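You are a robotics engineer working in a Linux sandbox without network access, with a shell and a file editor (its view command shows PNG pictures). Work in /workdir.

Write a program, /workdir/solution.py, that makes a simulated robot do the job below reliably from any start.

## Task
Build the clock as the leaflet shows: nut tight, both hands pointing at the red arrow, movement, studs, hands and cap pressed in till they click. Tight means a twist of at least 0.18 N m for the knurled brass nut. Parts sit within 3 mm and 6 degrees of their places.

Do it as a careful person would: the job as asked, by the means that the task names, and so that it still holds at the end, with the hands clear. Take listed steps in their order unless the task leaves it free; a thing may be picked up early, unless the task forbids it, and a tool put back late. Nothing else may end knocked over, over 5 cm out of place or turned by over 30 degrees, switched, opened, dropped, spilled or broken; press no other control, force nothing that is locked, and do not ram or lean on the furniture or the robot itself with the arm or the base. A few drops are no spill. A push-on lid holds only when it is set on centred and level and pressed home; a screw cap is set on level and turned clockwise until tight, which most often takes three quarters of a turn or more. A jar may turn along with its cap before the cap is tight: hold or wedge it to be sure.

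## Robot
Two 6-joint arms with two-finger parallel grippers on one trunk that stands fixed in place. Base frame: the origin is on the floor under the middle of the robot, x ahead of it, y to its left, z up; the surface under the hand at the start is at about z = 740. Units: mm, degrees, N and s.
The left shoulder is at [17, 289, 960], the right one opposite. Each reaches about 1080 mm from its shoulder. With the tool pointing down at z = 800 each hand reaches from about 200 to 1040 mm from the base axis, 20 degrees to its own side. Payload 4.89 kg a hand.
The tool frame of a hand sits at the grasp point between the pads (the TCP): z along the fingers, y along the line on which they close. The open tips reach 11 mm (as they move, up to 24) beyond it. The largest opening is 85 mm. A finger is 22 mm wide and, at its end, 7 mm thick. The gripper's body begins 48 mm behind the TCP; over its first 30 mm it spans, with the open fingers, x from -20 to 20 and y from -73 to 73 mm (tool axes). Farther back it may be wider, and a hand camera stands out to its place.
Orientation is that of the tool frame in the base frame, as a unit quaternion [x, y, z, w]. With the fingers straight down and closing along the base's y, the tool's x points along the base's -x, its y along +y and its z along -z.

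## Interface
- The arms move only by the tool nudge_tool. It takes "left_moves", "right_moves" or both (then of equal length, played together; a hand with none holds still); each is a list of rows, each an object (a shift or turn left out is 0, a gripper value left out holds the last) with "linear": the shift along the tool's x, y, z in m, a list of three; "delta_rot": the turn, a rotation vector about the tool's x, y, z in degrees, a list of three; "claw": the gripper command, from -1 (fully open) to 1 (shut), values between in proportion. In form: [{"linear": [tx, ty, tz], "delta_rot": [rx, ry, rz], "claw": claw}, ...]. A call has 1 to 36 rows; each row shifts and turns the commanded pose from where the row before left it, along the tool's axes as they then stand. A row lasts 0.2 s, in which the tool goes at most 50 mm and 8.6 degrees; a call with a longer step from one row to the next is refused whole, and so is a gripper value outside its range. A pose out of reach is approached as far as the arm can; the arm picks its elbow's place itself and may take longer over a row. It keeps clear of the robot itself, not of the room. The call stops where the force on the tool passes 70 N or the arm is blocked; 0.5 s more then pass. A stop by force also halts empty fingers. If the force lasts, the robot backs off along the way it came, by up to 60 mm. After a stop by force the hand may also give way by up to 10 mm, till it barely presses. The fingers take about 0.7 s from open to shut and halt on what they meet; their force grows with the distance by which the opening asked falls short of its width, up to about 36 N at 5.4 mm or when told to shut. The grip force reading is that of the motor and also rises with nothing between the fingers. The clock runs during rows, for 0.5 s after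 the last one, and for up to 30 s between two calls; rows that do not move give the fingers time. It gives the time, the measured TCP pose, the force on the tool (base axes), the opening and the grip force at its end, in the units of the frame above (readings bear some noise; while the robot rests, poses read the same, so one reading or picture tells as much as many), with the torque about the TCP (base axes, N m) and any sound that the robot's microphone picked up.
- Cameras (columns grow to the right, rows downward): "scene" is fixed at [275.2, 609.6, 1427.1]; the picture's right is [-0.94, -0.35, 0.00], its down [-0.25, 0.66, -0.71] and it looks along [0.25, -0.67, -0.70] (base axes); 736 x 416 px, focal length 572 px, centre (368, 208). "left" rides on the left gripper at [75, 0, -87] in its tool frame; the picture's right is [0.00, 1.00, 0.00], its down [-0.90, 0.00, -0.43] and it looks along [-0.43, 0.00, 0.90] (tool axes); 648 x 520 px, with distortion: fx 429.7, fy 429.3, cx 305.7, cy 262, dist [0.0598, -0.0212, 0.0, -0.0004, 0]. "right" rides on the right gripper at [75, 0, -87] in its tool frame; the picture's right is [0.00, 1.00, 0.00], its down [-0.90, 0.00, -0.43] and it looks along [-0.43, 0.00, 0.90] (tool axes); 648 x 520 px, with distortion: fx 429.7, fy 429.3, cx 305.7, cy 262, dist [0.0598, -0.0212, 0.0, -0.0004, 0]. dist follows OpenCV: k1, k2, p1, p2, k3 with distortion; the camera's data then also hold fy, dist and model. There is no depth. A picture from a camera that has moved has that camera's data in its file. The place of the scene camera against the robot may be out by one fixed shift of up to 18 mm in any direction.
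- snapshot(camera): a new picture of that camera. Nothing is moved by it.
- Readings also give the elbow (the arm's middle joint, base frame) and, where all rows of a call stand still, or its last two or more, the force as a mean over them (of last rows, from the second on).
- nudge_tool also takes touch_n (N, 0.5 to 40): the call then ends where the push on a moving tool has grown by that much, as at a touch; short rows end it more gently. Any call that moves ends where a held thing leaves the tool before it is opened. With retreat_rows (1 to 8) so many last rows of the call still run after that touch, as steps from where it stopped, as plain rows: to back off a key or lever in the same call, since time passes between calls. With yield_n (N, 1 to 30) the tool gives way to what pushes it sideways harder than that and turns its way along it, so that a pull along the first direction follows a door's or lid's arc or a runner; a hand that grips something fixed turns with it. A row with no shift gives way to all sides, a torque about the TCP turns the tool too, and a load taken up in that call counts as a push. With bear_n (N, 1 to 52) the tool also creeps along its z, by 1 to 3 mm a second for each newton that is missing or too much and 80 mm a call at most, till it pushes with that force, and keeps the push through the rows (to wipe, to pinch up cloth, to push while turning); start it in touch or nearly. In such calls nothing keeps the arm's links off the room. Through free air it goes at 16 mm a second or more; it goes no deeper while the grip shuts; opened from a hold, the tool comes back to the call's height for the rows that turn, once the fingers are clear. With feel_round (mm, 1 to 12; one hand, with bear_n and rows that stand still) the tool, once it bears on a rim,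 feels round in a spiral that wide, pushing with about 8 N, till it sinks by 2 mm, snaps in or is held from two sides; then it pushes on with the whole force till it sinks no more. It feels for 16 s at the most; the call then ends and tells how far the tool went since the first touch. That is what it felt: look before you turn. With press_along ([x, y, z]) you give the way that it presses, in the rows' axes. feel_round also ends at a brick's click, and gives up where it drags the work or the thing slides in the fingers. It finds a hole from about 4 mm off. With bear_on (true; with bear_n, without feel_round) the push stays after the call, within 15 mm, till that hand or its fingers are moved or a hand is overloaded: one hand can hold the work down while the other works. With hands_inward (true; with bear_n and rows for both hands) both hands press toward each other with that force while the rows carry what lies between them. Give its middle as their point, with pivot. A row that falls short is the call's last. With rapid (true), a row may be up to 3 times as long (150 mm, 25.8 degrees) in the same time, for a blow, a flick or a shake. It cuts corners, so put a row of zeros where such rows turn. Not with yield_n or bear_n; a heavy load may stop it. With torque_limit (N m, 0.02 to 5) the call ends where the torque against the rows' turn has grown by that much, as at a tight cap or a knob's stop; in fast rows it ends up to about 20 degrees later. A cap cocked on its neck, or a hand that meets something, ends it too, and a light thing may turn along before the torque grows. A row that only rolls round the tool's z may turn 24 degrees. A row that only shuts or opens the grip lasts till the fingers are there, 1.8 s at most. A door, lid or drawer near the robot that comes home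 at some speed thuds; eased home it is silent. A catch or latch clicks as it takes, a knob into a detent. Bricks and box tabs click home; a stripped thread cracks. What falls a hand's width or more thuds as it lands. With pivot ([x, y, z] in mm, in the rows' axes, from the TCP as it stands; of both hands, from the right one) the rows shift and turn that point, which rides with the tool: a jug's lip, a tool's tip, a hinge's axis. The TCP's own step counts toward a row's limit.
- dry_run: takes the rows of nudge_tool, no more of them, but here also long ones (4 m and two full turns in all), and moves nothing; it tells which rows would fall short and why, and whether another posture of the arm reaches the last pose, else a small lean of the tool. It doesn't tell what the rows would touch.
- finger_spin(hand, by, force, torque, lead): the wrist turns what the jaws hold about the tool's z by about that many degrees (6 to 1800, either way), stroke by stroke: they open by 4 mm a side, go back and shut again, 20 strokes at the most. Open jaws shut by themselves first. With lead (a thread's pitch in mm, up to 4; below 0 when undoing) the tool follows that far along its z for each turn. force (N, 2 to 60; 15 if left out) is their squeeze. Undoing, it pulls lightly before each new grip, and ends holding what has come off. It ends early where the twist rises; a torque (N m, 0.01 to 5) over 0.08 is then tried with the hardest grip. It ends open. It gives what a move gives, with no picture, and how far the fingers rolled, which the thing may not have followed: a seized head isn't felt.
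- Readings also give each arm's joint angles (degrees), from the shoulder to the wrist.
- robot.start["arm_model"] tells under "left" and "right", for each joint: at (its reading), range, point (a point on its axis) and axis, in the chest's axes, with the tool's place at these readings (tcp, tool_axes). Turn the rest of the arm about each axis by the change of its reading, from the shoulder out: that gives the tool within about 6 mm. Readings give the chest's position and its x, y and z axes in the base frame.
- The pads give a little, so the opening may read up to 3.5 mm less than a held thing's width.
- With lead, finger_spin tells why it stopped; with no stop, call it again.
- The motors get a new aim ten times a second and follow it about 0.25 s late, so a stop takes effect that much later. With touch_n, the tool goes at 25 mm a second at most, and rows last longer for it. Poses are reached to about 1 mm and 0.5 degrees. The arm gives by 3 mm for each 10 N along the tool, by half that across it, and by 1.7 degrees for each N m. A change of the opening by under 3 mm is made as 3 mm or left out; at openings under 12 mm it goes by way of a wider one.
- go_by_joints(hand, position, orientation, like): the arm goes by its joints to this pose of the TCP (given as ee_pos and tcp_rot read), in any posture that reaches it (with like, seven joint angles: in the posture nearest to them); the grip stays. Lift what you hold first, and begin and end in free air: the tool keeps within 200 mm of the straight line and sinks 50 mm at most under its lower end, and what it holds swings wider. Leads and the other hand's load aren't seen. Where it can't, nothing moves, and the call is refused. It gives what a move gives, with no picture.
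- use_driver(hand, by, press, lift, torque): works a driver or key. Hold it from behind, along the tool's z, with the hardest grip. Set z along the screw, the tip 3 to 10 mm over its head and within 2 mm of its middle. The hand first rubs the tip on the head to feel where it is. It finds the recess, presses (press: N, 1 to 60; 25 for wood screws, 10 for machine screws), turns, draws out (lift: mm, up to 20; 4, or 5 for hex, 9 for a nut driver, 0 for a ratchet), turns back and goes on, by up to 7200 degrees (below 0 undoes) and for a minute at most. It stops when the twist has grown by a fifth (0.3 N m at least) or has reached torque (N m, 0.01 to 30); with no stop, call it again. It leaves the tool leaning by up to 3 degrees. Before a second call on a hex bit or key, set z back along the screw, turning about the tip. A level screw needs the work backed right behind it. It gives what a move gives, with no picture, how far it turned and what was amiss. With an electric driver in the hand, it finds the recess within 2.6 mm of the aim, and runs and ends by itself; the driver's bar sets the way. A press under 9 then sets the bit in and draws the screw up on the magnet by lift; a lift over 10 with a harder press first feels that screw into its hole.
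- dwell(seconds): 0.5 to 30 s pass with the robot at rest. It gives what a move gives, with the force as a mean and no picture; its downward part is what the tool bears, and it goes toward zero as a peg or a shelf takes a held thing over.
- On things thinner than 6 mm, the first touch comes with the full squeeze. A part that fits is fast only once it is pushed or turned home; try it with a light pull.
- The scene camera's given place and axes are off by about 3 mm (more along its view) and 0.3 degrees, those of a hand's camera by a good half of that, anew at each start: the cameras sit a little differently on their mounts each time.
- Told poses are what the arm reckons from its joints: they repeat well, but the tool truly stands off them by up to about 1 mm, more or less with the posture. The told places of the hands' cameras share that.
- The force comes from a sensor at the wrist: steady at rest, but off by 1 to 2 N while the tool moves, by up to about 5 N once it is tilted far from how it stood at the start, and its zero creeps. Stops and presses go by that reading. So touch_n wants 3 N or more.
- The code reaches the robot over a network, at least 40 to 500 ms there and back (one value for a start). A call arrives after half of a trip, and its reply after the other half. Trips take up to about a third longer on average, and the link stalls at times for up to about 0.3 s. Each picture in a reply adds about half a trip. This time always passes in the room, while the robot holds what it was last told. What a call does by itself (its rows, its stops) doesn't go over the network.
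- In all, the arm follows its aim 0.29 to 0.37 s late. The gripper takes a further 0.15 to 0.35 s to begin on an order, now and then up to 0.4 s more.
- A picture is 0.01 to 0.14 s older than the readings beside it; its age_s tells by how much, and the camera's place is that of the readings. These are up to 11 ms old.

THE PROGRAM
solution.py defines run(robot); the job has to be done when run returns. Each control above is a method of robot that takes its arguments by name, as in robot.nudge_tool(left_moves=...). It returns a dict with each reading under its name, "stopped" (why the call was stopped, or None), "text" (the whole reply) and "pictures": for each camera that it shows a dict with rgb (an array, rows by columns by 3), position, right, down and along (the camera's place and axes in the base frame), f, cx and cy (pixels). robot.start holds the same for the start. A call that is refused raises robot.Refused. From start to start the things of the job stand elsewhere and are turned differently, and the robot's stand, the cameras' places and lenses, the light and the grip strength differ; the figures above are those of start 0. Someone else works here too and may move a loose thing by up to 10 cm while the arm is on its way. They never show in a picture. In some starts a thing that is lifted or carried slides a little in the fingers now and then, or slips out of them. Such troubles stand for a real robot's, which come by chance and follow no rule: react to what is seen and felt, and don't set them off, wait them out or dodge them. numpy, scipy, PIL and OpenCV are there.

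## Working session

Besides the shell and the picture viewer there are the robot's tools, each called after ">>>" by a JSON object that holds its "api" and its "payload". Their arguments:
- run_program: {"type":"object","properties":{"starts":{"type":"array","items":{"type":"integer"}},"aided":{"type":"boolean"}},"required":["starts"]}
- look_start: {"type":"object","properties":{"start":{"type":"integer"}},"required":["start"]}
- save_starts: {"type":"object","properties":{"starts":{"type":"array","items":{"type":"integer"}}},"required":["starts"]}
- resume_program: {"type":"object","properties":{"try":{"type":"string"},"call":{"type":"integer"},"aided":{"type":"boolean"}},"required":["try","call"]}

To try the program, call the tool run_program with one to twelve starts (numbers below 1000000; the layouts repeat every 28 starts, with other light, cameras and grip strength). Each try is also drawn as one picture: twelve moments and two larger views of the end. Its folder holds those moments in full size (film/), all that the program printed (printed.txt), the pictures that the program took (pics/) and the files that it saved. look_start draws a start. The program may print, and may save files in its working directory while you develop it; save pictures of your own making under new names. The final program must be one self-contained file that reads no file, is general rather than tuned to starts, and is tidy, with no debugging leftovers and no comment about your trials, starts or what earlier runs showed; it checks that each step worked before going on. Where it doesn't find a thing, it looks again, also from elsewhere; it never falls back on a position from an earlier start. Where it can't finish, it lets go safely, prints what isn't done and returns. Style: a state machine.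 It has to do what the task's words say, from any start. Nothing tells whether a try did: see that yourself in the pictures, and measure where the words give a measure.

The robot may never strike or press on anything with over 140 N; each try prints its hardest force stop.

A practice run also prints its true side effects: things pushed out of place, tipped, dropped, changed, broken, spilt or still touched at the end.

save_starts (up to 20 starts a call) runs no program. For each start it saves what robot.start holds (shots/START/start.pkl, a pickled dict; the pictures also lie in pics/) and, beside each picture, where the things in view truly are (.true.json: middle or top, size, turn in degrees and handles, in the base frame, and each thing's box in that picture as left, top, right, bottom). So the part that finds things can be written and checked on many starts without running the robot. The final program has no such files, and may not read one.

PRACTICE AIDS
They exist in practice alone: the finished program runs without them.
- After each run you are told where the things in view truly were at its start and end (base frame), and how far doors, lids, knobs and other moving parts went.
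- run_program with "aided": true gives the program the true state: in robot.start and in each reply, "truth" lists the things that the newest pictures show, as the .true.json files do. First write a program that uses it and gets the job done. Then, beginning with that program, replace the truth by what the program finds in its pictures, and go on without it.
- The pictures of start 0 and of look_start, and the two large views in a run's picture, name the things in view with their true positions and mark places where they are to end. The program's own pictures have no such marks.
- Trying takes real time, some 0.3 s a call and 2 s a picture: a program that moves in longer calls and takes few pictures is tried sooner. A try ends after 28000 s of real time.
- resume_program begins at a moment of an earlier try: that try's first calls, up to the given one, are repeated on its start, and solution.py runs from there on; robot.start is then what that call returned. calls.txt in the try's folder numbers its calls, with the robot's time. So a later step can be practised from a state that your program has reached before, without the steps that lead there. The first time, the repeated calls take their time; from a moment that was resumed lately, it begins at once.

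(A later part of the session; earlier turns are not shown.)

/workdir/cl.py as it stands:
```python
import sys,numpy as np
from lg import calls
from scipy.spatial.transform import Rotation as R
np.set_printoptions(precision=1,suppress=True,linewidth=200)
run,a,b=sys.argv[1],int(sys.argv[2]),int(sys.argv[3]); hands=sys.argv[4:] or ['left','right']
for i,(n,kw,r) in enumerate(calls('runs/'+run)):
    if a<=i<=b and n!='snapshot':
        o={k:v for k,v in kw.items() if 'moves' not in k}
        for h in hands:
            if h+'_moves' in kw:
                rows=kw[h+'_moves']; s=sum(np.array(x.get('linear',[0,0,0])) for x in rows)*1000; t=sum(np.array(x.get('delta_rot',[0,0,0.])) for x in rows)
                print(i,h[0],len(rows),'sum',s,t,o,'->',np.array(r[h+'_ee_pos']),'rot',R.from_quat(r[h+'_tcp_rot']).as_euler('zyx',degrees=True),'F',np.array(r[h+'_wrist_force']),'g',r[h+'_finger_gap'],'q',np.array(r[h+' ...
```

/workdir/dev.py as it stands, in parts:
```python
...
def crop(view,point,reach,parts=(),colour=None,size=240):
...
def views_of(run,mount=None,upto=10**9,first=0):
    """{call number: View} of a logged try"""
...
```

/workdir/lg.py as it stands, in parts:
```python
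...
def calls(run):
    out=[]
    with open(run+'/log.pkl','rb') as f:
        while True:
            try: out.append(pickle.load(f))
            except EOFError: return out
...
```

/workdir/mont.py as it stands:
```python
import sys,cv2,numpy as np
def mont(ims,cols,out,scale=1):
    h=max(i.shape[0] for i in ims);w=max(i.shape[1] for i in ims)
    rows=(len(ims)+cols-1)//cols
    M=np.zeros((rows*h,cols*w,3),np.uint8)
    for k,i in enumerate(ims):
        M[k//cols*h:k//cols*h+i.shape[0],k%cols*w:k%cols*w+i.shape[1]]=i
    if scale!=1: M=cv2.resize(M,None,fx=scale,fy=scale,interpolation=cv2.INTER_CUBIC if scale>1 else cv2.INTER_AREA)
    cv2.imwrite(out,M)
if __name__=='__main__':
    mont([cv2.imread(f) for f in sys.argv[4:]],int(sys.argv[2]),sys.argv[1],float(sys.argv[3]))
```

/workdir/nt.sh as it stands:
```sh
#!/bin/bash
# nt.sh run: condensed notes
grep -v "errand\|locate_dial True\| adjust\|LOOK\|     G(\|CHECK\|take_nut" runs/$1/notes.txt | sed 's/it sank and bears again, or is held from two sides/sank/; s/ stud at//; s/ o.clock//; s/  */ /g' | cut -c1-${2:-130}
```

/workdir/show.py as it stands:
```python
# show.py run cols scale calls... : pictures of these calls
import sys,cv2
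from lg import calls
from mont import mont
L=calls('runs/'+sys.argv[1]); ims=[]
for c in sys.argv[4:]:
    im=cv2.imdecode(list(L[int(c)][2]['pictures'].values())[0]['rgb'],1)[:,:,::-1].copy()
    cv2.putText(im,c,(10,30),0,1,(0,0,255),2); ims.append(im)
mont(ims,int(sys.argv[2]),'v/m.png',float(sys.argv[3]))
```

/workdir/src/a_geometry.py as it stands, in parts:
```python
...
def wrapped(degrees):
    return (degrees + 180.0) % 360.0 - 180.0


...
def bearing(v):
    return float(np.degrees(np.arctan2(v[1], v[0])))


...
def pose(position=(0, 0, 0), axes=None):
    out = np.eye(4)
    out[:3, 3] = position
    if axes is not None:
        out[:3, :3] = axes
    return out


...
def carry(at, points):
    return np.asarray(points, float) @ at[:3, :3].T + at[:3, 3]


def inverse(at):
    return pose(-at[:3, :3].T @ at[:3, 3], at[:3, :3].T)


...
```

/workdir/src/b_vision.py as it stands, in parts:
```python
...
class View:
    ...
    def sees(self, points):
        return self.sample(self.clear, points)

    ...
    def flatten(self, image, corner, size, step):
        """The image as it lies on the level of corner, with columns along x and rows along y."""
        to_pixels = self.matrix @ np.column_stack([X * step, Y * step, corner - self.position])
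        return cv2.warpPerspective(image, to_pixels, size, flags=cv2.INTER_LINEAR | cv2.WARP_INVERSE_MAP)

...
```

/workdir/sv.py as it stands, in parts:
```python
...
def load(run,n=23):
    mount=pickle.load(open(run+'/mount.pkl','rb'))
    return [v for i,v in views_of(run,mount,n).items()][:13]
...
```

```bash
cd /workdir; ls runs | tail; ./nt.sh 023_start2 140 | head -150
```

```text
020_start7
021_start7
022_start0
022_start16
022_start23
022_start27
023_start0
023_start1
023_start2
023_start7
[0] SURVEY movement t0
[11] CALIBRATE movement t12
[23] take_stock dial [701.4 -34.1 739.9] b4.9 racks 2 rest True n=19 cov(442,273,5 t0 m0.10) mov(757,171,18 t90 m0.18) tea(578,-320,14 t0 m0
[27] look_closer move([756.7 163.8 757.5] t90 b83 m0.18) err[-2.3 -1.3 -0.5] y66 t90
[27] PICK movement t51
[31] touch 0.3 
[32] grip left 36.0 40N
[33] HAND_OVER movement t65
[36] fit_held moved [ 0.1 0.1 -0.3] turn 1.8 m0.39 err[-0. 6.1 -5.4] y91 t45
[37] touch -0.1 
[38] grip right 9.7 39N
[41] SET_IN movement t82
[43] fit_held moved [-1.1 0. -0.1] turn 0.1 m0.17 err[-0.9 -0.3 -0.6] y-87 t0
[45] touch 9.4 stop
[46] bear_down [-0.8, -0.7, -7.4] | snap | sank z789.2
[49] fit_seat movement m0.24 d0.5 turn -0.6
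[53] look_closer cove([442. 273.4 740.1] t0 b0 m0.10) err[ 0. -0.6 0.1] y109 t0
[53] PICK cover t110
[57] touch 0.2 
[58] grip left 56.8 39N
[59] SET_IN cover t120
[61] fit_held moved [-0.1 0. -0.2] turn 0.0 m0.16 err[ 0.6 -0.8 -0.1] y99 t0
[63] touch 2.8 stop
[66] fit_seat cover m0.08 d0.5 turn 0.0
[70] look_closer wash([ 713.4 -293.9 757.6] t0 b0 m0.09) err[-0.6 0.1 1.1] y-90 t0
[70] PICK washer t140
[74] touch -0.4 
[75] grip right 23.9 40N
[76] SET_IN washer t150
[78] fit_held moved [0. 0. 0.] turn 0.0 m0.00 err[ 0.2 0.3 -0.5] y-85 t4
[80] touch 6.7 stop
[81] bear_down [-0.2, -1.0, 0.0] z791.0
[84] fit_seat washer m0.09 d0.7 turn 0.0
[89] look_closer nut([ 625.8 -432.3 739.6] t0 b0 m0.05)
[89] PICK nut t188
[93] touch -0.5 
[94] grip right 28.0 40N
[95] SET_IN nut t198
[97] fit_held moved [-1.7 0.1 1.7] turn 0.0 m0.13
[99] touch 0.6 stop
[101] TIGHTEN nut t211
[105] touch 13.0 stop
[105] feel_top 8.99
[109] grip right 28.0 40N
[113] grip right 28.0 40N
[117] grip right 28.0 40N
[121] grip right 28.0 40N
[125] grip right 28.0 40N
[129] grip right 27.6 40N
[133] grip right 27.6 40N
[137] grip right 27.6 40N
[138] twist_nut 0.31
[140] PRESS nut t313
[144] touch 4.0 stop
[144] feel_top 0.00
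[149] look_closer teal([ 582.8 -177.7 758. ] t0 b0 m0.09) err[-0.2 0.3 0. ] y-90 t0
[149] PICK teal 12 t329
[153] touch 0.4 
[154] grip right 20.4 40N
[155] SET_IN teal 12 t340
[157] fit_held moved [-0.6 0.4 0.4] turn 0.0 m0.15 err[ 0.4 0.5 -1.3] y-85 t3
[159] touch 3.9 stop
[160] bear_down [-0.5, 0.1, 0.1] z783.9
[163] fit_seat teal 12 m0.10 d1.0 turn 0.0
[163] PRESS teal 12 t369
[167] touch 5.1 stop
[167] feel_top 1.13
[168] bear_down snap z792.1
[173] look_closer teal([618.6 144.5 747.4] t0 b0 m0.05) err[-0.4 -0.5 -0.6] y-51 t0
[173] PICK teal 3 t386
[177] touch 0.5 
[178] grip left 20.4 39N
[179] SET_IN teal 3 t396
[181] fit_held moved [-0.6 -0.1 0.8] turn 0.0 m0.06 err[ 0.3 -0.5 -1. ] y-62 t2
[183] touch 3.2 stop
[184] bear_down [-0.4, 0.3, 0.2] z783.7
[187] fit_seat teal 3 m0.04 d0.6 turn 0.0
[187] PRESS teal 3 t425
[189] teal 3: a hand didn't get to its place
[189] RECOVER teal 3 t431
[189] SURVEY teal 3 t431
[200] take_stock dial [700.1 -34.5 740. ] b4.8 racks 2 rest True n=14 tea(578,-323,6 t180 m0.05) tea(480,118,24 t0 m0.08) tea(707,-110,22 t0
[200] PRESS teal 3 t444
[204] touch 5.2 stop
[204] feel_top 1.22
[205] bear_down snap z791.9
[210] look_closer teal([480.6 117.9 758. ] t0 b0 m0.07) err[-0.4 -0.1 0. ] y-106 t0
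[210] PICK teal 6 t466
[214] touch -0.2 
[215] grip left 20.4 40N
[216] SET_IN teal 6 t476
[218] fit_held moved [-1.2 -0.3 0.4] turn 0.0 m0.08 err[ 0.3 -1.3 -0.8] y-117 t1
[220] touch 7.5 stop
[221] bear_down [0.0, -0.7, 0.1] z783.0
[224] fit_seat teal 6 m0.06 d1.1 turn 0.0
[224] PRESS teal 6 t505
[226] teal 6: a hand didn't get to its place
[226] RECOVER teal 6 t510
[226] SURVEY teal 6 t510
[237] take_stock dial [700.1 -34.3 740.2] b4.8 racks 2 rest True n=13 tea(579,-319,14 t0 m0.08) tea(624,-41,22 t0 m0.15) ora(540,-220,24 t0 
[237] PRESS teal 6 t523
[241] touch 5.0 stop
[241] feel_top 0.98
[242] bear_down snap z792.0
[247] look_closer teal([ 578.9 -318.9 747.9] t0 b0 m0.07) err[-0.1 0.1 -0.1] y-148 t0
[247] PICK teal 9 t545
[251] touch -0.1 
[252] grip right 20.9 40N
[253] SET_IN teal 9 t555
[255] fit_held moved [-0.6 0. 0.8] turn 0.0 m0.16 err[ 1.2 0.3 -1.3] y-144 t0
[257] touch 7.3 stop
[258] bear_down [-0.5, 0.1, 0.0] z783.3
[261] fit_seat teal 9 m0.18 d0.8 turn 0.0
[261] PRESS teal 9 t584
[265] touch 5.1 stop
[265] feel_top 1.15
[266] bear_down snap z791.5
[271] look_closer oran([520.9 106.1 757.9] t0 b0 m0.05) err[-0.1 0.1 -0.1] y-106 t0
[271] PICK orange 1 t601
[275] touch -0.1 
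[276] grip left 15.3 40N
[277] SET_IN orange 1 t612
[279] fit_held moved [-0.4 -0. 0.3] turn 0.0 m0.03 err[ 0.5 -0.7 -0.8] y-131 t2
[281] touch 3.4 stop
[282] bear_down [0.0, -0.5, 0.0] z783.2
[285] fit_seat orange 1 m0.04 d0.9 turn 0.0
[285] PRESS orange 1 t640
[290] touch 5.1 stop
[290] feel_top 1.13
[291] bear_down snap z791.9
[296] look_closer oran([ 540.6 -219.8 758. ] t0 b0 m0.04) err[-0.4 0.2 -0. ] y-90 t0
[296] PICK orange 2 t662
[300] touch 0.6 
[301] grip right 15.3 40N
[302] SET_IN orange 2 t672
[304] fit_held moved [-0.6 0.1 0.2] turn 0.0 m0.04 err[ 0.1 0.5 -0.5] y-85 t2
[306] touch 3.4 stop
[307] bear_down [-0.3, -0.3, 0.0] z783.5
[310] fit_seat orange 2 m0.04 d0.6 turn 0.0
[310] PRESS orange 2 t701
[314] touch 5.4 stop
[314] feel_top 1.38
[315] bear_down snap z791.5
[320] look_closer oran([ 582.5 -261.9 758. ] t0 b0 m0.09) err[-0.5 0.1 0. ] y-90 t0
[320] PICK orange 4 t716
[324] touch -0.5 
[325] grip right 15.3 40N
[326] SET_IN orange 4 t727
[328] fit_held moved [-0.9 0.3 0.2] turn 0.0 m0.08 err[ 0.2 0. -0.7] y-85 t2
[330] touch 3.6 stop
```

```bash
cd /workdir; ./nt.sh 023_start1 160 | head -70; cat dev.py sv.py lg.py
```

```text
[0] SURVEY movement t0
[11] CALIBRATE movement t11
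[23] take_stock dial [572.2 22.5 739.9] b0.3 racks 2 rest True n=19 cov(401,66,5 t0 m0.09) mov(773,184,8 t0 m0.09) tea(400,191,6 t180 m0.02) tea(481,-302,14 t0 
[27] look_closer move([773.4 184.6 739.5] t0 b21 m0.16) err[-1. -1.8 -0.4] y-69 t0
[27] PICK movement t44
[31] touch -0.0 
[32] grip left 9.6 44N
[33] SET_IN movement t54
[35] fit_held moved [-0.4 -0.4 0.3] turn 0.7 m0.16 err[-0.2 -0.8 -0.3] y-90 t0
[37] touch 21.5 stop
[40] fit_held moved [0. 0. 0.] turn 0.0 m0.00
[42] touch 21.2 stop
[45] fit_held moved [0. 0. 0.] turn 0.0 m0.00
[47] touch 21.6 stop
[48] movement: it doesn't go into its seat
[48] RECOVER movement t71
[49] SET_ASIDE movement t72
[51] touch 21.2 stop
[53] SURVEY movement t79
[64] take_stock dial [572.3 22.7 740. ] b0.2 racks 2 rest True n=19 cov(401,67,6 t0 m0.14) mov(400,-59,8 t0 m0.04) tea(400,192,6 t180 m0.01) tea(679,160,14 t0 m
[68] look_closer move([399.8 -58.6 739.9] t0 b-1 m0.08) err[0.8 0.4 0. ] y-90 t0
[68] PICK movement t108
[72] touch 0.6 
[73] grip right 9.1 44N
[74] SET_IN movement t118
[76] fit_held moved [-0.9 -0.1 -0.1] turn 0.1 m0.16 err[ 0.8 1. -0.1] y-89 t0
[78] touch 4.2 stop
[79] bear_down [-0.5, 0.1, 0.0] z791.9
[82] fit_seat movement m0.28 d0.1 turn -0.3
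[82] PRESS movement t145
[87] touch 5.7 stop
[87] feel_top 1.73
[88] bear_down snap z787.3
[93] look_closer cove([401. 66.3 740.5] t0 b0 m0.05) err[-1. -0.7 0.5] y-56 t0
[93] PICK cover t163
[97] touch 0.1 
[98] grip left 56.8 43N
[99] SET_IN cover t172
[101] fit_held moved [-0.6 -0.7 0.3] turn 0.0 m0.16 err[ 0.3 -1.1 0.1] y-56 t0
[103] touch 3.0 stop
[106] fit_seat cover m0.11 d0.9 turn 0.0
[110] look_closer None
[110] washer: the washer isn't where it was seen
[110] RECOVER washer t189
[110] SURVEY washer t189
[121] take_stock dial [572.5 22.5 740.4] b0.2 racks 2 rest True n=17 tea(400,189,6 t180 m0.04) tea(481,-302,14 t0 m0.05) tea(679,160,14 t0 m0.09) tea(577,-118,2
[125] look_closer wash([ 675.9 -214.8 757.6] t0 b0 m0.08) err[0.9 0.2 1.1] y-90 t0
[125] PICK washer t210
[129] touch -0.5 
[130] grip right 24.0 43N
[131] SET_IN washer t219
[133] fit_held moved [0. 0. 0.] turn 0.0 m0.00 err[ 0.6 -0.2 -1.4] y-75 t15
[135] touch 37.5 stop
[136] bear_down [-0.3, -0.3, -0.3] z821.6
[138] washer: it slipped out of the fingers
[138] RECOVER washer t245
[138] SURVEY washer t245
[149] take_stock dial [572.6 22.6 740.3] b0.2 racks 2 rest True n=16 tea(400,191,6 t180 m0.02) tea(481,-302,14 t0 m0.06) tea(679,160,14 t0 m0.06) tea(577,-118,2
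[149] washer: none is in sight that can be grasped
[149] RECOVER washer t257
[149] SURVEY washer t257
[160] take_stock dial [572.5 22.7 740.2] b0.2 racks 2 rest True n=16 tea(400,192,6 t180 m0.02) tea(679,160,14 t0 m0.05) tea(481,-302,14 t0 m0.06) tea(577,-118,2
[160] washer: none is in sight that can be grasped
[160] FINISH washer t274
[160] Not done: washer, nut, teal 12, teal stud at 3 o'clock, teal stud at 6 o'clock, teal stud at 9 o'clock, orange stud at 1 o'clock, orange stud at 2 o'clock
import glob,json,pickle,time,sys
for f in sorted(glob.glob('/workdir/src/[a-y]*.py')): exec(compile(open(f).read(),f,'exec'))
from mont import mont
np.set_printoptions(precision=2,suppress=True,linewidth=200)
def loadview(f,hand,wood=None):
    d=json.load(open(f+'.json')); d['rgb']=cv2.imread(f+'.png')[:,:,::-1].copy()
    return View(d,hand,pose(d['tcp'],Rotation.from_quat(d['rot']).as_matrix()),d['gap'],wood)
def survey_views(run):
    vs=[]
    for h in HANDS:
        first=loadview(f'{run}/{h[0].upper()}0',h)
        vs+=[first]+[loadview(f'{run}/{h[0].upper()}{k}',h,first.wood) for k in (1,2)]
    return vs
def truth(s): return json.load(open(f'/workdir/shots/{s%28}/pics/000_scene.true.json'))['things']
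def crop(view,point,reach,parts=(),colour=None,size=240):
    c=view.project(point);half=reach/view.pixel_size(point);k=size/2/half
    M=np.array([[k,0,size/2-k*c[0]],[0,k,size/2-k*c[1]]])
    im=np.uint8(np.clip(cv2.warpAffine(view.rgb,M,(size,size),flags=cv2.INTER_CUBIC),0,255))[:,:,::-1].copy()
    if colour:
        m=np.uint8(cv2.warpAffine(view.score(colour),M,(size,size),borderValue=-1)>0)
        cv2.drawContours(im,cv2.findContours(m,cv2.RETR_LIST,cv2.CHAIN_APPROX_NONE)[0],-1,(255,255,255),1)
    for p in parts:
        pts=outline(view,[carry(p.pose,q) for q in p.kind.pieces],4/k)
        for q,ok in zip(view.project(pts),view.sees(pts)): cv2.circle(im,tuple(int(round(x)) for x in M@np.r_[q,1]),1,(255,0,0) if ok else (0,255,255),-1)
    return im
from lg import calls
def views_of(run,mount=None,upto=10**9,first=0):
    """{call number: View} of a logged try"""
    out={};wood={};rd={}
    for i,(n,kw,r) in enumerate(calls(run)):
        rd.update(r)
        if i>upto: break
        if n=='snapshot' and kw['camera'] in HANDS and (i>=first or kw['camera'] not in wood):
            h=kw['camera'];p=dict(r['pictures'][h]);p['rgb']=cv2.imdecode(p['rgb'],1)
            v=View(p,h,pose(rd[h+'_ee_pos'],Rotation.from_quat(rd[h+'_tcp_rot']).as_matrix()),rd[h+'_finger_gap'],wood.get(h));wood[h]=v.wood
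            if mount: v.correct(np.array(mount[h]))
            v.truth=r.get('truth');out[i]=v
    return out
from dev import *
import os
def load(run,n=23):
    mount=pickle.load(open(run+'/mount.pkl','rb'))
    return [v for i,v in views_of(run,mount,n).items()][:13]
def report(b,s):
    T=truth(s); o=[]
    for p in b.loose:
        c=(p.points.min(0)+p.points.max(0))/2
        tt=min(T,key=lambda x:np.linalg.norm(np.array(x['centre'])-c)); d=np.linalg.norm(np.array(tt['centre'])-c)
        o.append('%s(%.0f,%.0f,%.0f t%.0f m%.2f%s)'%(p.kind.name[:3],*c[:2],c[2]-740,p.tilt,p.misfit,'' if d>25 else ' d%.0f'%d+('' if abs(tt['tilt']-p.tilt)<10 else ' WRONG t%d'%tt['tilt'])))
    return o
def draw(b,vs,name):
    ims=[]
    for v in vs:
        im=np.uint8(v.rgb)[:,:,::-1].copy()
        for sol in b.solids():
            if ((sol.points-v.position)@v.axes[:,2]).min()>20: cv2.polylines(im,[cv2.convexHull(np.int32(v.project(sol.points)))],True,(255,0,0),1)
        ims.append(im)
    mont(ims,3,name,0.8)
if __name__=='__main__':
  for run in sys.argv[1:]:
    s=int(run.split('start')[1]); vs=load('runs/'+run)
    t=time.time()
    b=Bench(); b.dial=find_dial(vs[-6:]); b.take_stock(vs)
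    print('start',s,'t %.1f'%(time.time()-t),'racks',[(r[:2,3].round().tolist(),round(bearing(r[:3,0]))) for r in b.racks],'rest',None if b.rest is None else b.rest[:2,3].round(),'leaf',[w.points[:2,:2].round().tolist() for w in b.leaflets])
    o=report(b,s); print('  ',len(o),' '.join(o))
  draw(b,vs[:6],'v/m.png')
import pickle,sys
def calls(run):
    out=[]
    with open(run+'/log.pkl','rb') as f:
        while True:
            try: out.append(pickle.load(f))
            except EOFError: return out
if __name__=='__main__':
    for i,(n,kw,r) in enumerate(calls(sys.argv[1])):
        ex=[l.split('; the comm')[0] for l in r['text'].split('\n') if not l.startswith(('left_','right_','chest','time_s','left j','right j'))]
        if n!='snapshot' and i and ex: print(i,n,{k:v for k,v in kw.items() if 'moves' not in k},ex)
```

```bash
cd /workdir; python3 cl.py 023_start2 44 48 right; python3 cl.py 023_start2 158 170 right; python3 - <<'E'
from lg import calls
L=calls('runs/023_start2')
for i in (46,160,168): print(i,L[i][2]['text'][:900].replace('\n',' | '),'\n')
E
```

```text
44 r 3 sum [ 1.  -0.3 21.8] [ 0.  -0.   0.1] {} -> [702.5 -33.4 810.1] rot [  -4.6    0.3 -180. ] F [ 0.6 -0.8 -0.8] g 9.7 q [ 122.    90.  -163.8] None
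45 r 5 sum [-0.1  0.  22.1] [ 0. -0. -0.] {'touch_n': 4.0} -> [702.1 -33.6 796.8] rot [  -4.6    0.2 -180. ] F [ 0.  -0.7  1. ] g 9.7 q [ 123.4   90.  -163.8] stopped in row 5 (right hand): the force on the tool changed by as muc
46 r 4 sum [0. 0. 0.] [0. 0. 0.] {'bear_n': 30.0, 'press_along': [-0.004, -0.0002, 1.0], 'feel_round': 2.0} -> [701.4 -34.2 789.2] rot [  -5.2   -0.  -179.7] F [0.8 0.1 1. ] g 9.7 q [ 124.1   89.8 -164.5] stopped in row 4 (right hand): it sank and bears again, or is held fro
47 r 1 sum [0 0 0] [0. 0. 0.] {} -> [701.4 -34.2 789.1] rot [  -5.2   -0.  -179.7] F [ 1.  -0.2 -0.4] g 20.0 q [ 124.    89.8 -164.5] None
48 r 3 sum [  0.   -0.3 -55. ] [0. 0. 0.] {} -> [701.5 -34.2 843.7] rot [  -5.2   -0.  -179.7] F [ 0.9 -0.2 -0.8] g 20.0 q [ 118.3   89.8 -164.5] None
158 r 3 sum [ 0.7 -0.2 21.7] [-0.  0. -0.] {} -> [777.4 -27.3 801.7] rot [160.4  -0.1 179.9] F [ 1.2 -0.5 -0.3] g 20.4 q [113.9  90.1  -0.3] None
159 r 5 sum [-0. -0. 21.] [-0.  0. -0.] {'touch_n': 4.0} -> [777.3 -27.6 784.3] rot [160.4   0.  179.9] F [1.2 0.2 0.1] g 20.4 q [115.5  90.1  -0.3] stopped in row 5 (right hand): the force on the tool changed by as muc
160 r 4 sum [0. 0. 0.] [0. 0. 0.] {'bear_n': 30.0, 'press_along': [-0.0003, 0.002, 1.0], 'feel_round': 2.0} -> [777.  -27.4 783.9] rot [161.1   0.  179.8] F [ 4.1 -1.9  6.2] g 20.4 q [115.6  90.2   0.5] None
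161 r 1 sum [0 0 0] [0. 0. 0.] {} -> [777.1 -27.5 784.2] rot [161.1   0.  179.8] F [ 1.3 -0.1 -1.1] g 30.8 q [115.6  90.2   0.6] None
162 r 3 sum [  0.   -0.2 -55. ] [0. 0. 0.] {} -> [775.6 -26.6 833.9] rot [ 160.2   -0.2 -179.8] F [ 0.7 -0.4 -0.4] g 30.8 q [110.7  89.8  -0.5] None
164 r 1 sum [-0.9 -0.7 -5.6] [ 0.  -0.1 -0.4] {} -> [776.8 -26.7 840.3] rot [ 159.7   -0.2 -179.9] F [ 0.9  0.  -1.1] g 0.0 q [109.8  89.8  -1. ] None
166 r 1 sum [-0.2  0.  24.3] [ 0.1 -0.1  0.2] {} -> [777.  -26.6 815.5] rot [ 159.7   -0.2 -179.9] F [ 1.1 -0.2 -0.1] g 0.0 q [112.3  89.8  -1. ] None
167 r 6 sum [-0.1 -0.1 28.6] [ 0.  -0.1  0.1] {'touch_n': 4.0} -> [776.7 -27.  793.2] rot [159.7   0.  179.8] F [1.7 0.  0.4] g 0.0 q [114.7  90.2  -0.9] stopped in row 6 (right hand): the force on the tool changed by as muc
168 r 4 sum [0. 0. 0.] [0. 0. 0.] {'bear_n': 35.0, 'press_along': [-0.0007, 0.0039, 1.0]} -> [777.  -27.  792.1] rot [159.7   0.2 179.8] F [-7.6 -4.1 33.4] g 0.0 q [115.   90.3  -0.9] None
169 r 3 sum [ -0.1  -0.2 -55. ] [0. 0. 0.] {} -> [777.1 -26.9 829.1] rot [159.7   0.  179.8] F [ 1.3  0.  -1.2] g 0.0 q [111.2  90.2  -0.9] None
170 r 15 sum [ 415.1 -328.7 -170. ] [-0.2 -0.  20.3] {} -> [ 427.5 -428.7  999.5] rot [-179.8    0.1 -179.9] F [ 1.6 -0.1 -0.7] g 0.0 q [108.4  89.8 -22.6] None
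46 time_s: 97.2 | left_ee_pos: [429.0, 428.9, 1000.9] | left_tcp_rot: [0.0, 1.0, 0.001, 0.001] | left_wrist_force: [-0.4, 0.0, -0.1] | left_mean force: [-0.16, -0.3, -0.09] | left_torque: [0.0, -0.06, 0.0] | left_finger_gap: 50.4 | left_grasp_force: 0.0 | left_joint angles: [-22.6, -17.6, 0.0, 125.8, 108.3, 90.0, -22.6] | left_elbow: [-56.0, 363.9, 1364.9] | right_ee_pos: [701.4, -34.2, 789.2] | right_tcp_rot: [0.999, 0.045, 0.0, -0.003] | right_wrist_force: [0.8, 0.1, 1.0] | right_mean force: [-2.43, -1.33, 8.11] | right_torque: [0.05, 0.15, 0.01] | right_finger_gap: 9.7 | right_grasp_force: 39.9 | right_joint angles: [20.6, 47.0, 0.0, 77.0, 124.1, 89.8, -164.5] | right_elbow: [347.8, -304.0, 1250.1] | right joints allow a turn about the tool's z of: [340.0, -10.0] | the right tool went since the first touch: [-0.8, -0.7, -7.4] | chest position: [-0.2, -0.0, 959.9] | chest axes: [[1.0, 0.0, 0.0001], [0.0, 1.0, 0.0], [-0.0001, 0.0, 1 

160 time_s: 365.2 | left_ee_pos: [428.1, 428.3, 1000.6] | left_tcp_rot: [-0.001, 1.0, 0.0, 0.002] | left_wrist_force: [0.9, 0.1, 0.1] | left_mean force: [0.73, 0.28, -0.15] | left_torque: [-0.02, 0.13, 0.0] | left_finger_gap: 66.8 | left_grasp_force: 0.1 | left_joint angles: [-22.7, -17.8, 0.0, 126.0, 108.4, 89.9, -22.6] | left_elbow: [-56.9, 363.1, 1365.1] | right_ee_pos: [777.0, -27.4, 783.9] | right_tcp_rot: [-0.164, 0.987, -0.002, 0.0] | right_wrist_force: [4.1, -1.9, 6.2] | right_mean force: [1.05, -0.39, 7.29] | right_torque: [-0.04, 0.13, 0.0] | right_finger_gap: 20.4 | right_grasp_force: 39.4 | right_joint angles: [19.3, 56.3, 0.0, 59.3, 115.6, 90.2, 0.5] | right_elbow: [391.1, -296.0, 1195.9] | right joints allow a turn about the tool's z of: [170.0, -170.0] | the right tool went since the first touch: [-0.5, 0.1, 0.1] | chest position: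 [-0.2, -0.1, 959.9] | chest axes: [[1.0, 0.0, 0.0001], [0.0, 1.0, 0.0001], [-0.0001, -0.00 

168 time_s: 377.0 | left_ee_pos: [427.4, 428.2, 1000.9] | left_tcp_rot: [-0.001, 1.0, 0.0, 0.003] | left_wrist_force: [0.8, 0.3, 0.4] | left_mean force: [0.75, 0.24, 0.09] | left_torque: [-0.04, 0.11, 0.01] | left_finger_gap: 66.8 | left_grasp_force: 0.0 | left_joint angles: [-22.7, -17.8, 0.0, 126.0, 108.4, 89.9, -22.6] | left_elbow: [-56.9, 363.1, 1365.1] | right_ee_pos: [777.0, -27.0, 792.1] | right_tcp_rot: [-0.176, 0.984, -0.002, 0.001] | right_wrist_force: [-7.6, -4.1, 33.4] | right_mean force: [-4.66, -2.84, 21.98] | right_torque: [-0.08, 0.45, 0.03] | right_finger_gap: 0.0 | right_grasp_force: 30.3 | right_joint angles: [19.4, 55.9, 0.0, 59.1, 115.0, 90.3, -0.9] | right_elbow: [390.1, -297.1, 1197.8] | right joints allow a turn about the tool's z of: [170.0, -170.0] | chest position: [-1.0, -0.0, 960.0] | chest axes: [[1.0, 0.0, 0.0011], [0.0, 1.0, 0.0001], [-0.0011, -0.0001, 1.0]] | heard: snap 
```

```bash
cd /workdir; cat > ih.py <<'E'
# ih.py run a b name hand: true place of a thing in the tool frame
import sys
from dev import *
L=calls('runs/'+sys.argv[1]); a,b,name,h=int(sys.argv[2]),int(sys.argv[3]),sys.argv[4],sys.argv[5]
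for i in range(a,b+1):
    n,kw,r=L[i]; T=pose(r[h+'_ee_pos'],Rotation.from_quat(r[h+'_tcp_rot']).as_matrix())
    tr=[t for t in r.get('truth') or [] if name in t['name']]
    tr.sort(key=lambda t:np.linalg.norm(np.array(t['centre'])-T[:3,3]))
    print(i,n[:5],'t%.1f'%r['time_s'],T[:3,3].round(),'gap',r[h+'_finger_gap'],*([carry(inverse(T),tr[0]['centre']).round(1),'tilt',tr[0]['tilt'],'yaw %.0f'%wrapped(tr[0]['yaw']-bearing(T[:3,0]))] if tr else []),[l[:60] for l in r['text'].split('\n') if l.startswith(('heard','stopped'))])
E
python3 ih.py 023_start1 32 42 movement left; python3 ih.py 023_start1 130 138 washer right;  python3 ih.py 023_start2 75 82 washer right
```

```text
32 nudge t53.0 [773. 185. 783.] gap 9.6 [ 0.1  0.3 16.6] tilt 0 yaw 120 []
33 nudge t54.4 [773. 184. 827.] gap 9.6 [ 0.3  0.5 16.2] tilt 0 yaw 120 []
34 nudge t57.3 [571.  23. 831.] gap 9.6 [-0.4  0.4 17.1] tilt 0 yaw 120 []
130 nudge t217.7 [ 676. -215.  778.] gap 24.0 [ 0.6 -0.8 19.1] tilt 5 yaw 75 []
131 nudge t219.1 [ 676. -215.  823.] gap 24.0 [ 0.7  0.3 19.4] tilt 5 yaw 75 []
132 nudge t221.6 [573.  23. 852.] gap 23.7 [ 0.8  0.5 17.5] tilt 15 yaw 75 []
75 nudge t149.0 [ 714. -295.  778.] gap 23.9 [-0.5 -0.4 19.3] tilt 4 yaw 90 []
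76 nudge t150.5 [ 713. -295.  823.] gap 23.9 [ 0.4 -0.4 18.9] tilt 4 yaw 90 []
77 nudge t153.2 [701. -35. 851.] gap 23.9 [ 0.3 -0.3 18.6] tilt 4 yaw 90 []Traceback (most recent call last):
  File "/workdir/ih.py", line 6, in <module>
    n,kw,r=L[i]; T=pose(r[h+'_ee_pos'],Rotation.from_quat(r[h+'_tcp_rot']).as_matrix())
                        ~^^^^^^^^^^^^^
KeyError: 'left_ee_pos'
Traceback (most recent call last):
  File "/workdir/ih.py", line 6, in <module>
    n,kw,r=L[i]; T=pose(r[h+'_ee_pos'],Rotation.from_quat(r[h+'_tcp_rot']).as_matrix())
                        ~^^^^^^^^^^^^^
KeyError: 'right_ee_pos'
Traceback (most recent call last):
  File "/workdir/ih.py", line 6, in <module>
    n,kw,r=L[i]; T=pose(r[h+'_ee_pos'],Rotation.from_quat(r[h+'_tcp_rot']).as_matrix())
                        ~^^^^^^^^^^^^^
KeyError: 'right_ee_pos'
```

```bash
cd /workdir; sed -i "s/    n,kw,r=L\[i\]; T=/    n,kw,r=L[i]\n    if n=='snapshot': continue\n    T=/" ih.py; python3 ih.py 023_start1 34 53 movement left; python3 ih.py 023_start1 132 138 washer right; python3 show.py 023_start1 4 0.6 35 40 108 110 133 101; python3 - <<'E'
from lg import calls
print(calls('runs/023_start1')[35][2].keys())
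E
```

```text
34 nudge t57.3 [571.  23. 831.] gap 9.6 [-0.4  0.4 17.1] tilt 0 yaw 120 []
36 nudge t59.0 [571.  23. 809.] gap 6.7 [-0.3  0.1 34.6] tilt 0 yaw 119 []
37 nudge t60.1 [572.  23. 809.] gap 6.7 [-0.2  0.1 34.6] tilt 0 yaw 119 ['stopped in row 2 (left hand): the force on the tool changed ']
38 nudge t61.1 [571.  23. 827.] gap 6.7 [-0.5  0.1 34.3] tilt 1 yaw 119 []
39 nudge t62.2 [571.  23. 831.] gap 6.7 [-0.3  0.3 34.3] tilt 1 yaw 119 []
41 nudge t63.9 [572.  23. 809.] gap 6.7 [-0.   0.1 34.6] tilt 1 yaw 119 []
42 nudge t65.1 [572.  23. 808.] gap 6.7 [-0.   0.2 34.4] tilt 1 yaw 119 ['stopped in row 2 (left hand): the force on the tool changed ']
43 nudge t66.1 [572.  23. 827.] gap 6.7 [-0.1  0.2 34. ] tilt 1 yaw 119 []
44 nudge t67.1 [572.  23. 831.] gap 6.7 [-0.1  0.4 34.3] tilt 1 yaw 119 []
46 nudge t68.9 [572.  23. 809.] gap 6.7 [-0.2 -0.2 34. ] tilt 1 yaw 119 []
47 nudge t70.1 [572.  23. 809.] gap 6.7 [ 0.  -0.2 34.7] tilt 1 yaw 119 ['stopped in row 2 (left hand): the force on the tool changed ']
48 nudge t71.1 [571.  23. 827.] gap 6.7 [-0.4  0.3 33.9] tilt 1 yaw 119 []
49 nudge t72.3 [572.  23. 850.] gap 6.7 [-0.2  0.2 34.2] tilt 1 yaw 119 []
50 nudge t74.6 [399. -59. 808.] gap 6.7 [ 0.1  0.1 34.4] tilt 1 yaw 119 []
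51 nudge t76.1 [400. -59. 800.] gap 6.7 [-0.5 -0.1 34.5] tilt 1 yaw 119 ['stopped in row 4 (left hand): the force on the tool changed ']
52 nudge t77.5 [399. -59. 800.] gap 18.9 [ 0.3 -0.6 34.5] tilt 0 yaw 120 []
53 nudge t78.8 [400. -59. 855.] gap 18.9 [ 0.4 -0.9 89.1] tilt 0 yaw 120 []
132 nudge t221.6 [573.  23. 852.] gap 23.7 [ 0.8  0.5 17.5] tilt 15 yaw 75 []
134 nudge t223.4 [574.  23. 830.] gap 2.9 [ 1.  -0.3  1.5] tilt 90 yaw -4 []
135 nudge t224.8 [574.  23. 822.] gap 2.9 [ 0.7 -0.   2.1] tilt 90 yaw -3 ['stopped in row 4 (right hand): the force on the tool changed']
136 nudge t242.2 [573.  23. 822.] gap 2.9 [ 0.5 -0.1  1.6] tilt 90 yaw -2 []
137 nudge t243.5 [573.  22. 859.] gap 2.9 [0.7 0.  1.4] tilt 90 yaw 2 []
138 nudge t244.7 [573.  22. 850.] gap 2.9 [0.7 0.  1.5] tilt 90 yaw 2 []
dict_keys(['stopped', 'text', 'taken', 'truth', 'pictures'])
```

View /workdir/v/m.png

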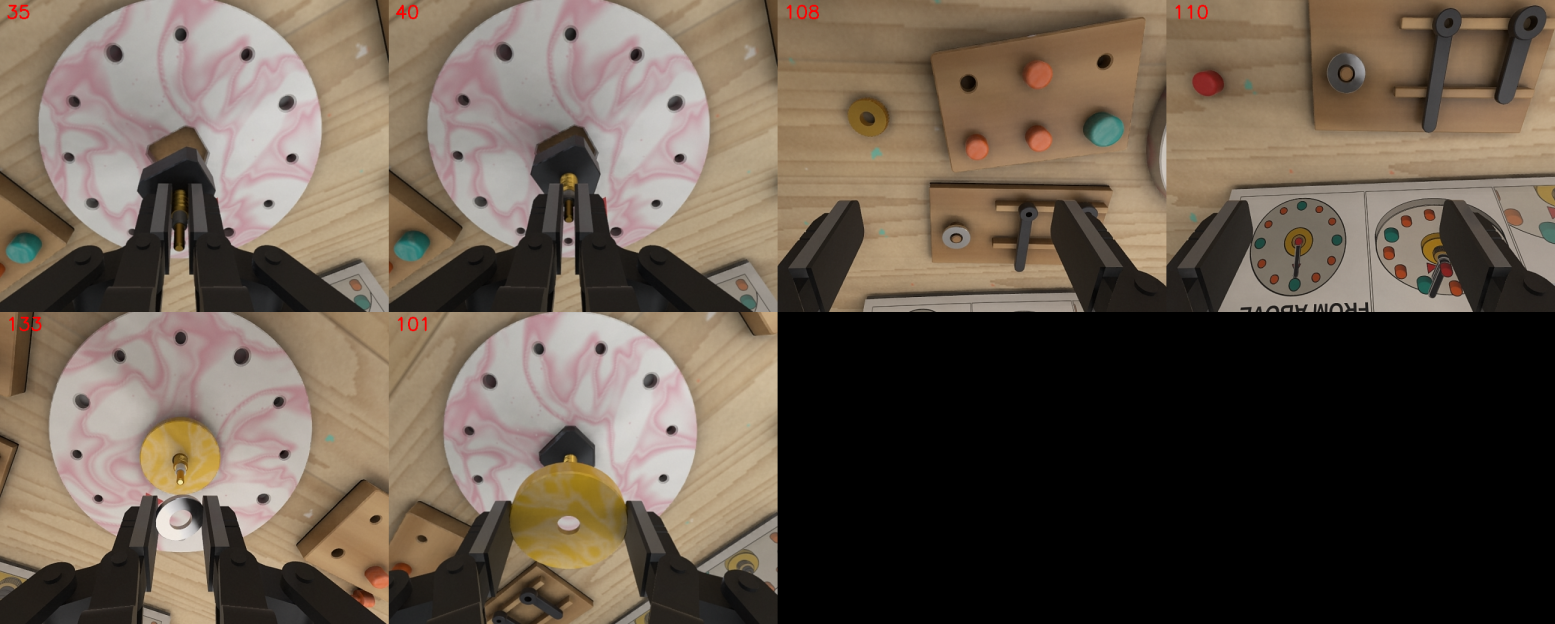

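```bash
cd /workdir; cat > t.py <<'E'
from dev import *
ims=[]
for run in ('023_start1','023_start2','023_start0','023_start7'):
    V=views_of('runs/'+run,pickle.load(open('runs/'+run+'/mount.pkl','rb')),165)
    n=0
    for i,v in V.items():
        tr=[t for t in v.truth or [] if 'washer' in t['name']]
        if tr and v.sees(np.array(tr[0]['centre'])[None])[0] and (run=='023_start1' and (i<8 or i>106) or 66<i<86 or i in(4,5)):
            c=np.array(tr[0]['centre'])
            if c[2]>765 and c[2]<772: continue
            im=crop(v,c,26,colour='steel',size=160); cv2.putText(im,'%s:%d'%(run[9:],i),(2,14),0,.5,(0,0,255),1); ims.append(im)
print(len(ims)); mont(ims,9,'v/m.png',1)
E
python3 t.py
```

```text
31
```

View /workdir/v/m.png

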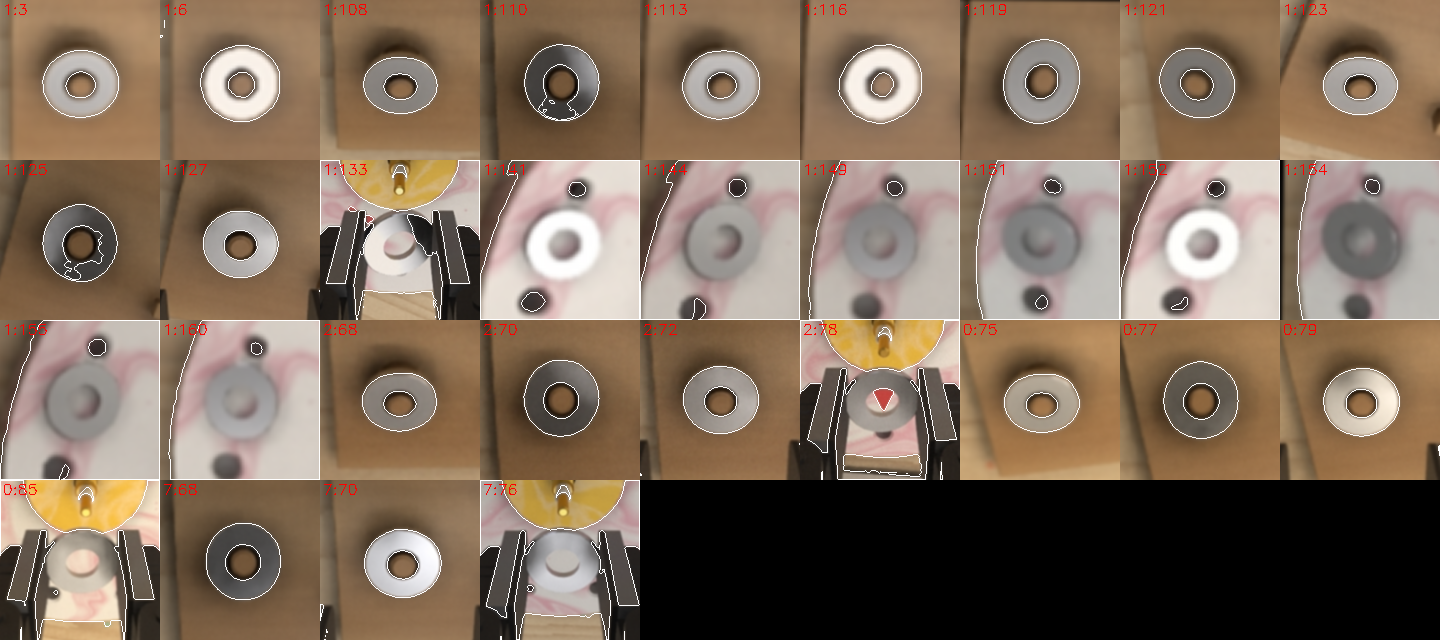

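```bash
cd /workdir; cat > t.py <<'E'
from dev import *
def rings(self, centre, reach, step=0.6):
    corner, size = centre - reach * (X + Y), (int(2 * reach / step),) * 2
    flat = cv2.GaussianBlur(self.flatten(np.log(self.rgb + 4.0), corner, size, step), (0, 0), 0.6)
    along_y, along_x = np.gradient(flat, axis=(0, 1))
    slopes = ((along_x + 1j * along_y) ** 2).sum(2)
    slopes /= np.abs(slopes) + EPS ** 2
    rows, columns = np.mgrid[-24:25, -24:25] * step
    radius, way = np.hypot(rows, columns), np.exp(2j * np.arctan2(rows, columns))
    rims = []
    for rim in (12.0, 5.2):
        kernel = np.exp(-((radius - rim) / 0.7) ** 2)
        kernel = way * kernel / kernel.sum()
        rims.append(cv2.filter2D(slopes.real, -1, kernel.real) + cv2.filter2D(slopes.imag, -1, kernel.imag))
    match = (2*rims[0]+rims[1])/3
    out=[]
    for row, column in np.argwhere((match > 0.25) & (match >= cv2.dilate(match, np.ones((15, 15))))):
        out.append((corner + step * np.array([column, row, 0]), match[row,column], rims[0][row,column], rims[1][row,column]))
    return sorted(out,key=lambda o:-o[1])
EPS=float(sys.argv[1])
for run in ('023_start1','023_start2','023_start0','023_start7'):
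    V=views_of('runs/'+run,pickle.load(open('runs/'+run+'/mount.pkl','rb')),165)
    for i,v in V.items():
        tr=[t for t in v.truth or [] if 'washer' in t['name']]
        if tr and v.sees(np.array(tr[0]['centre'])[None])[0] and (run=='023_start1' and (i<8 or i>106) or 66<i<86 or i in(4,5)):
            c=np.array(tr[0]['centre'])+1.5*Z
            t=time.time(); R=rings(v,c,250 if c[2]<780 else 15)
            good=[r for r in R if np.linalg.norm(r[0]-c)<4]; bad=[r for r in R if np.linalg.norm(r[0]-c)>=4]
            print(run[9:],i,'z%.0f'%c[2],'%.2f'%(time.time()-t),[((r[0]-c)[:2].round(1).tolist(),np.round(r[1:],2).tolist()) for r in good[:1]],'BAD',[(r[0][:2].round().tolist(),np.round(r[1:],2).tolist()) for r in bad[:1]])
E
python3 t.py 0.02
```

```text
1 3 z760 0.89 [([0.8, 0.2], [0.9700000286102295, 0.9900000095367432, 0.949999988079071])] BAD [([571.0, -278.0], [0.9399999976158142, 0.9200000166893005, 0.9900000095367432])]
1 6 z760 0.79 [([0.8, 0.2], [0.9800000190734863, 0.9900000095367432, 0.9800000190734863])] BAD [([576.0, -277.0], [0.9100000262260437, 0.8899999856948853, 0.9599999785423279])]
1 108 z760 0.91 [([1.4, 0.2], [0.9399999976158142, 0.9599999785423279, 0.8999999761581421])] BAD [([573.0, -275.0], [0.8899999856948853, 0.8700000047683716, 0.9300000071525574])]
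1 110 z760 0.73 [([0.8, 0.2], [0.9100000262260437, 0.9100000262260437, 0.9100000262260437])] BAD [([813.0, -254.0], [0.6499999761581421, 0.5899999737739563, 0.7799999713897705])]
1 113 z760 0.73 [([0.8, 0.2], [0.9800000190734863, 0.9900000095367432, 0.9599999785423279])] BAD [([572.0, -280.0], [0.9599999785423279, 0.9399999976158142, 0.9900000095367432])]
1 116 z760 0.76 [([0.8, 0.2], [0.9800000190734863, 0.9900000095367432, 0.9700000286102295])] BAD [([576.0, -280.0], [0.9200000166893005, 0.8899999856948853, 0.9800000190734863])]
1 119 z760 0.65 [([0.8, 0.2], [0.9700000286102295, 0.9800000190734863, 0.9700000286102295])] BAD [([687.0, -307.0], [0.6499999761581421, 0.5699999928474426, 0.8199999928474426])]
1 121 z760 0.68 [([0.8, -0.4], [0.949999988079071, 0.9599999785423279, 0.9300000071525574])] BAD [([577.0, -120.0], [0.6899999976158142, 0.9399999976158142, 0.1899999976158142])]
1 123 z760 0.66 [([1.4, 0.8], [0.9399999976158142, 0.9700000286102295, 0.8799999952316284])] BAD [([573.0, -278.0], [0.8100000023841858, 0.75, 0.9399999976158142])]
1 125 z760 0.77 [([0.8, 0.2], [0.9300000071525574, 0.9200000166893005, 0.9399999976158142])] BAD [([684.0, -303.0], [0.6700000166893005, 0.6499999761581421, 0.7099999785423279])]
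1 127 z760 0.71 [([0.8, 0.2], [0.9599999785423279, 0.9700000286102295, 0.9300000071525574])] BAD [([583.0, -158.0], [0.6000000238418579, 0.7099999785423279, 0.3799999952316284])]
1 133 z836 0.02 [([0.6, 0.0], [0.5400000214576721, 0.5400000214576721, 0.5299999713897705])] BAD [([582.0, 24.0], [0.27000001072883606, 0.27000001072883606, 0.27000001072883606])]
1 141 z758 0.69 [([1.4, 0.8], [0.9200000166893005, 0.8999999761581421, 0.9599999785423279])] BAD [([572.0, -278.0], [0.9399999976158142, 0.9200000166893005, 0.9800000190734863])]
1 144 z758 0.66 [([0.8, 0.8], [0.6600000262260437, 0.7300000190734863, 0.5299999713897705])] BAD [([576.0, -278.0], [0.9100000262260437, 0.8799999952316284, 0.9700000286102295])]
1 149 z758 0.68 [([0.8, 0.8], [0.5799999833106995, 0.5899999737739563, 0.5600000023841858])] BAD [([578.0, -120.0], [0.6899999976158142, 0.9399999976158142, 0.18000000715255737])]
1 151 z758 0.75 [([0.2, 0.2], [0.6600000262260437, 0.7599999904632568, 0.44999998807907104])] BAD [([675.0, 161.0], [0.6299999952316284, 0.7699999809265137, 0.3499999940395355])]
1 152 z758 0.99 [([0.8, 0.8], [0.9200000166893005, 0.9100000262260437, 0.9599999785423279])] BAD [([572.0, -276.0], [0.9399999976158142, 0.9100000262260437, 0.9800000190734863])]
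1 154 z758 0.73 [([0.2, 2.0], [0.7900000214576721, 0.8899999856948853, 0.6000000238418579])] BAD [([677.0, 161.0], [0.6200000047683716, 0.8100000023841858, 0.23999999463558197])]
1 155 z758 0.69 [([0.8, 1.4], [0.6499999761581421, 0.699999988079071, 0.5699999928474426])] BAD [([576.0, -276.0], [0.8999999761581421, 0.8700000047683716, 0.9599999785423279])]
1 160 z758 0.86 [([2.0, 0.8], [0.5799999833106995, 0.5799999833106995, 0.5799999833106995])] BAD [([578.0, -120.0], [0.6899999976158142, 0.949999988079071, 0.18000000715255737])]
2 68 z760 0.95 [([-0.4, -0.4], [0.949999988079071, 0.9599999785423279, 0.9200000166893005])] BAD [([583.0, -177.0], [0.6200000047683716, 0.7799999713897705, 0.3100000023841858])]
2 70 z760 0.77 [([-0.4, 0.2], [0.9300000071525574, 0.9200000166893005, 0.949999988079071])] BAD [([692.0, -377.0], [0.6000000238418579, 0.6100000143051147, 0.5899999737739563])]
2 72 z760 0.74 [([-0.4, 0.2], [0.9700000286102295, 0.9800000190734863, 0.9599999785423279])] BAD [([688.0, -377.0], [0.5799999833106995, 0.6399999856948853, 0.46000000834465027])]
2 78 z834 0.02 [([-1.2, 0.6], [0.6899999976158142, 0.6700000166893005, 0.7400000095367432])] BAD [([707.0, -37.0], [0.36000001430511475, 0.46000000834465027, 0.15000000596046448])]
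2 84 z770 0.74 [([-1.0, 0.8], [0.7200000286102295, 0.7900000214576721, 0.5799999833106995])] BAD [([683.0, -21.0], [0.4099999964237213, 0.3100000023841858, 0.6100000143051147])]
0 75 z760 0.79 [([0.2, 0.8], [0.949999988079071, 0.9700000286102295, 0.9200000166893005])] BAD [([583.0, -177.0], [0.6299999952316284, 0.7699999809265137, 0.33000001311302185])]
0 77 z760 0.90 [([0.2, 0.2], [0.949999988079071, 0.9399999976158142, 0.9599999785423279])] BAD [([678.0, -347.0], [0.6200000047683716, 0.6200000047683716, 0.6399999856948853])]
0 79 z760 0.91 [([0.2, 0.2], [0.9800000190734863, 0.9800000190734863, 0.9700000286102295])] BAD [([685.0, -220.0], [0.5699999928474426, 0.7699999809265137, 0.1899999976158142])]
0 85 z834 0.02 [([-0.6, 0.6], [0.6499999761581421, 0.6100000143051147, 0.7200000286102295])] BAD []
7 68 z760 0.78 [([0.8, 0.8], [0.9399999976158142, 0.9300000071525574, 0.9399999976158142])] BAD [([790.0, -373.0], [0.8999999761581421, 0.8700000047683716, 0.9700000286102295])]
7 70 z760 0.80 [([0.8, 0.8], [0.9800000190734863, 0.9900000095367432, 0.9700000286102295])] BAD [([786.0, -372.0], [0.8700000047683716, 0.8199999928474426, 0.9599999785423279])]
7 76 z832 0.02 [([0.0, 0.6], [0.7099999785423279, 0.7599999904632568, 0.6299999952316284])] BAD []
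7 82 z770 0.76 [([0.2, 0.8], [0.7300000190734863, 0.800000011920929, 0.5899999737739563])] BAD [([673.0, -32.0], [0.4300000071525574, 0.33000001311302185, 0.6200000047683716])]
```

```bash
cd /workdir; ./nt.sh 023_start2 140 | tail -48 | head -32; cat > t.py <<'E'
from dev import *
run='runs/023_start2'
L=calls(run)
print([i for i,(n,k,r) in enumerate(L) if n=='snapshot' and i>440])
E
python3 t.py
```

```text
[524] grip right 16.8 40N
[525] SET_IN hour hand t1150
[527] fit_held moved [-0.8 0. -0.1] turn 0.1 m0.47
[529] touch 3.9 stop
[530] fit_held moved [-0.3 0.1 0.1] turn 0.5 m0.16
[531] bear_down [-0.3, 0.0, 0.0] z804.6
[534] fit_seat hour hand m0.21 d1.3 turn 0.2
[534] PRESS hour hand t1180
[538] touch 5.3 stop
[538] feel_top 1.30
[539] bear_down snap z810.1
[544] look_closer minu([ 685.3 -237. 755.7] t0 b0 m0.15)
[544] PICK minute hand t1196
[548] touch -0.1 
[549] grip right 14.4 39N
[550] SET_IN minute hand t1209
[552] fit_held moved [-0.7 0.1 -0.4] turn 0.0 m0.45
[554] touch 13.2 stop
[555] fit_held moved [0. 0. 0.] turn 0.0 m0.00
[556] bear_down [-1.7, -2.2, -1.1] | snap | sank z811.3
[559] fit_seat minute hand m0.32 d0.3 turn 0.1
[563] look_closer cap([ 692.2 -383.1 739.7] t0 b0 m0.05)
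[563] PICK cap t1234
[567] touch 0.0 
[568] grip right 15.5 40N
[569] SET_IN cap t1245
[571] fit_held moved [-0.8 -0. 0.6] turn 0.0 m0.14
[573] touch 5.1 stop
[574] bear_down [0.6, 0.1, -1.1] | snap | sank z819.4
[577] fit_seat cap m0.10 d0.2 turn 0.0
[577] INSPECT None t1263
[581] fit_seat teal 12 m0.24 d0.5 turn 0.0
[443, 445, 451, 453, 455, 462, 469, 475, 477, 479, 481, 491, 493, 495, 502, 509, 515, 517, 519, 521, 527, 530, 534, 536, 542, 544, 546, 552, 555, 559, 561, 563, 565, 571, 577, 579, 581]
```

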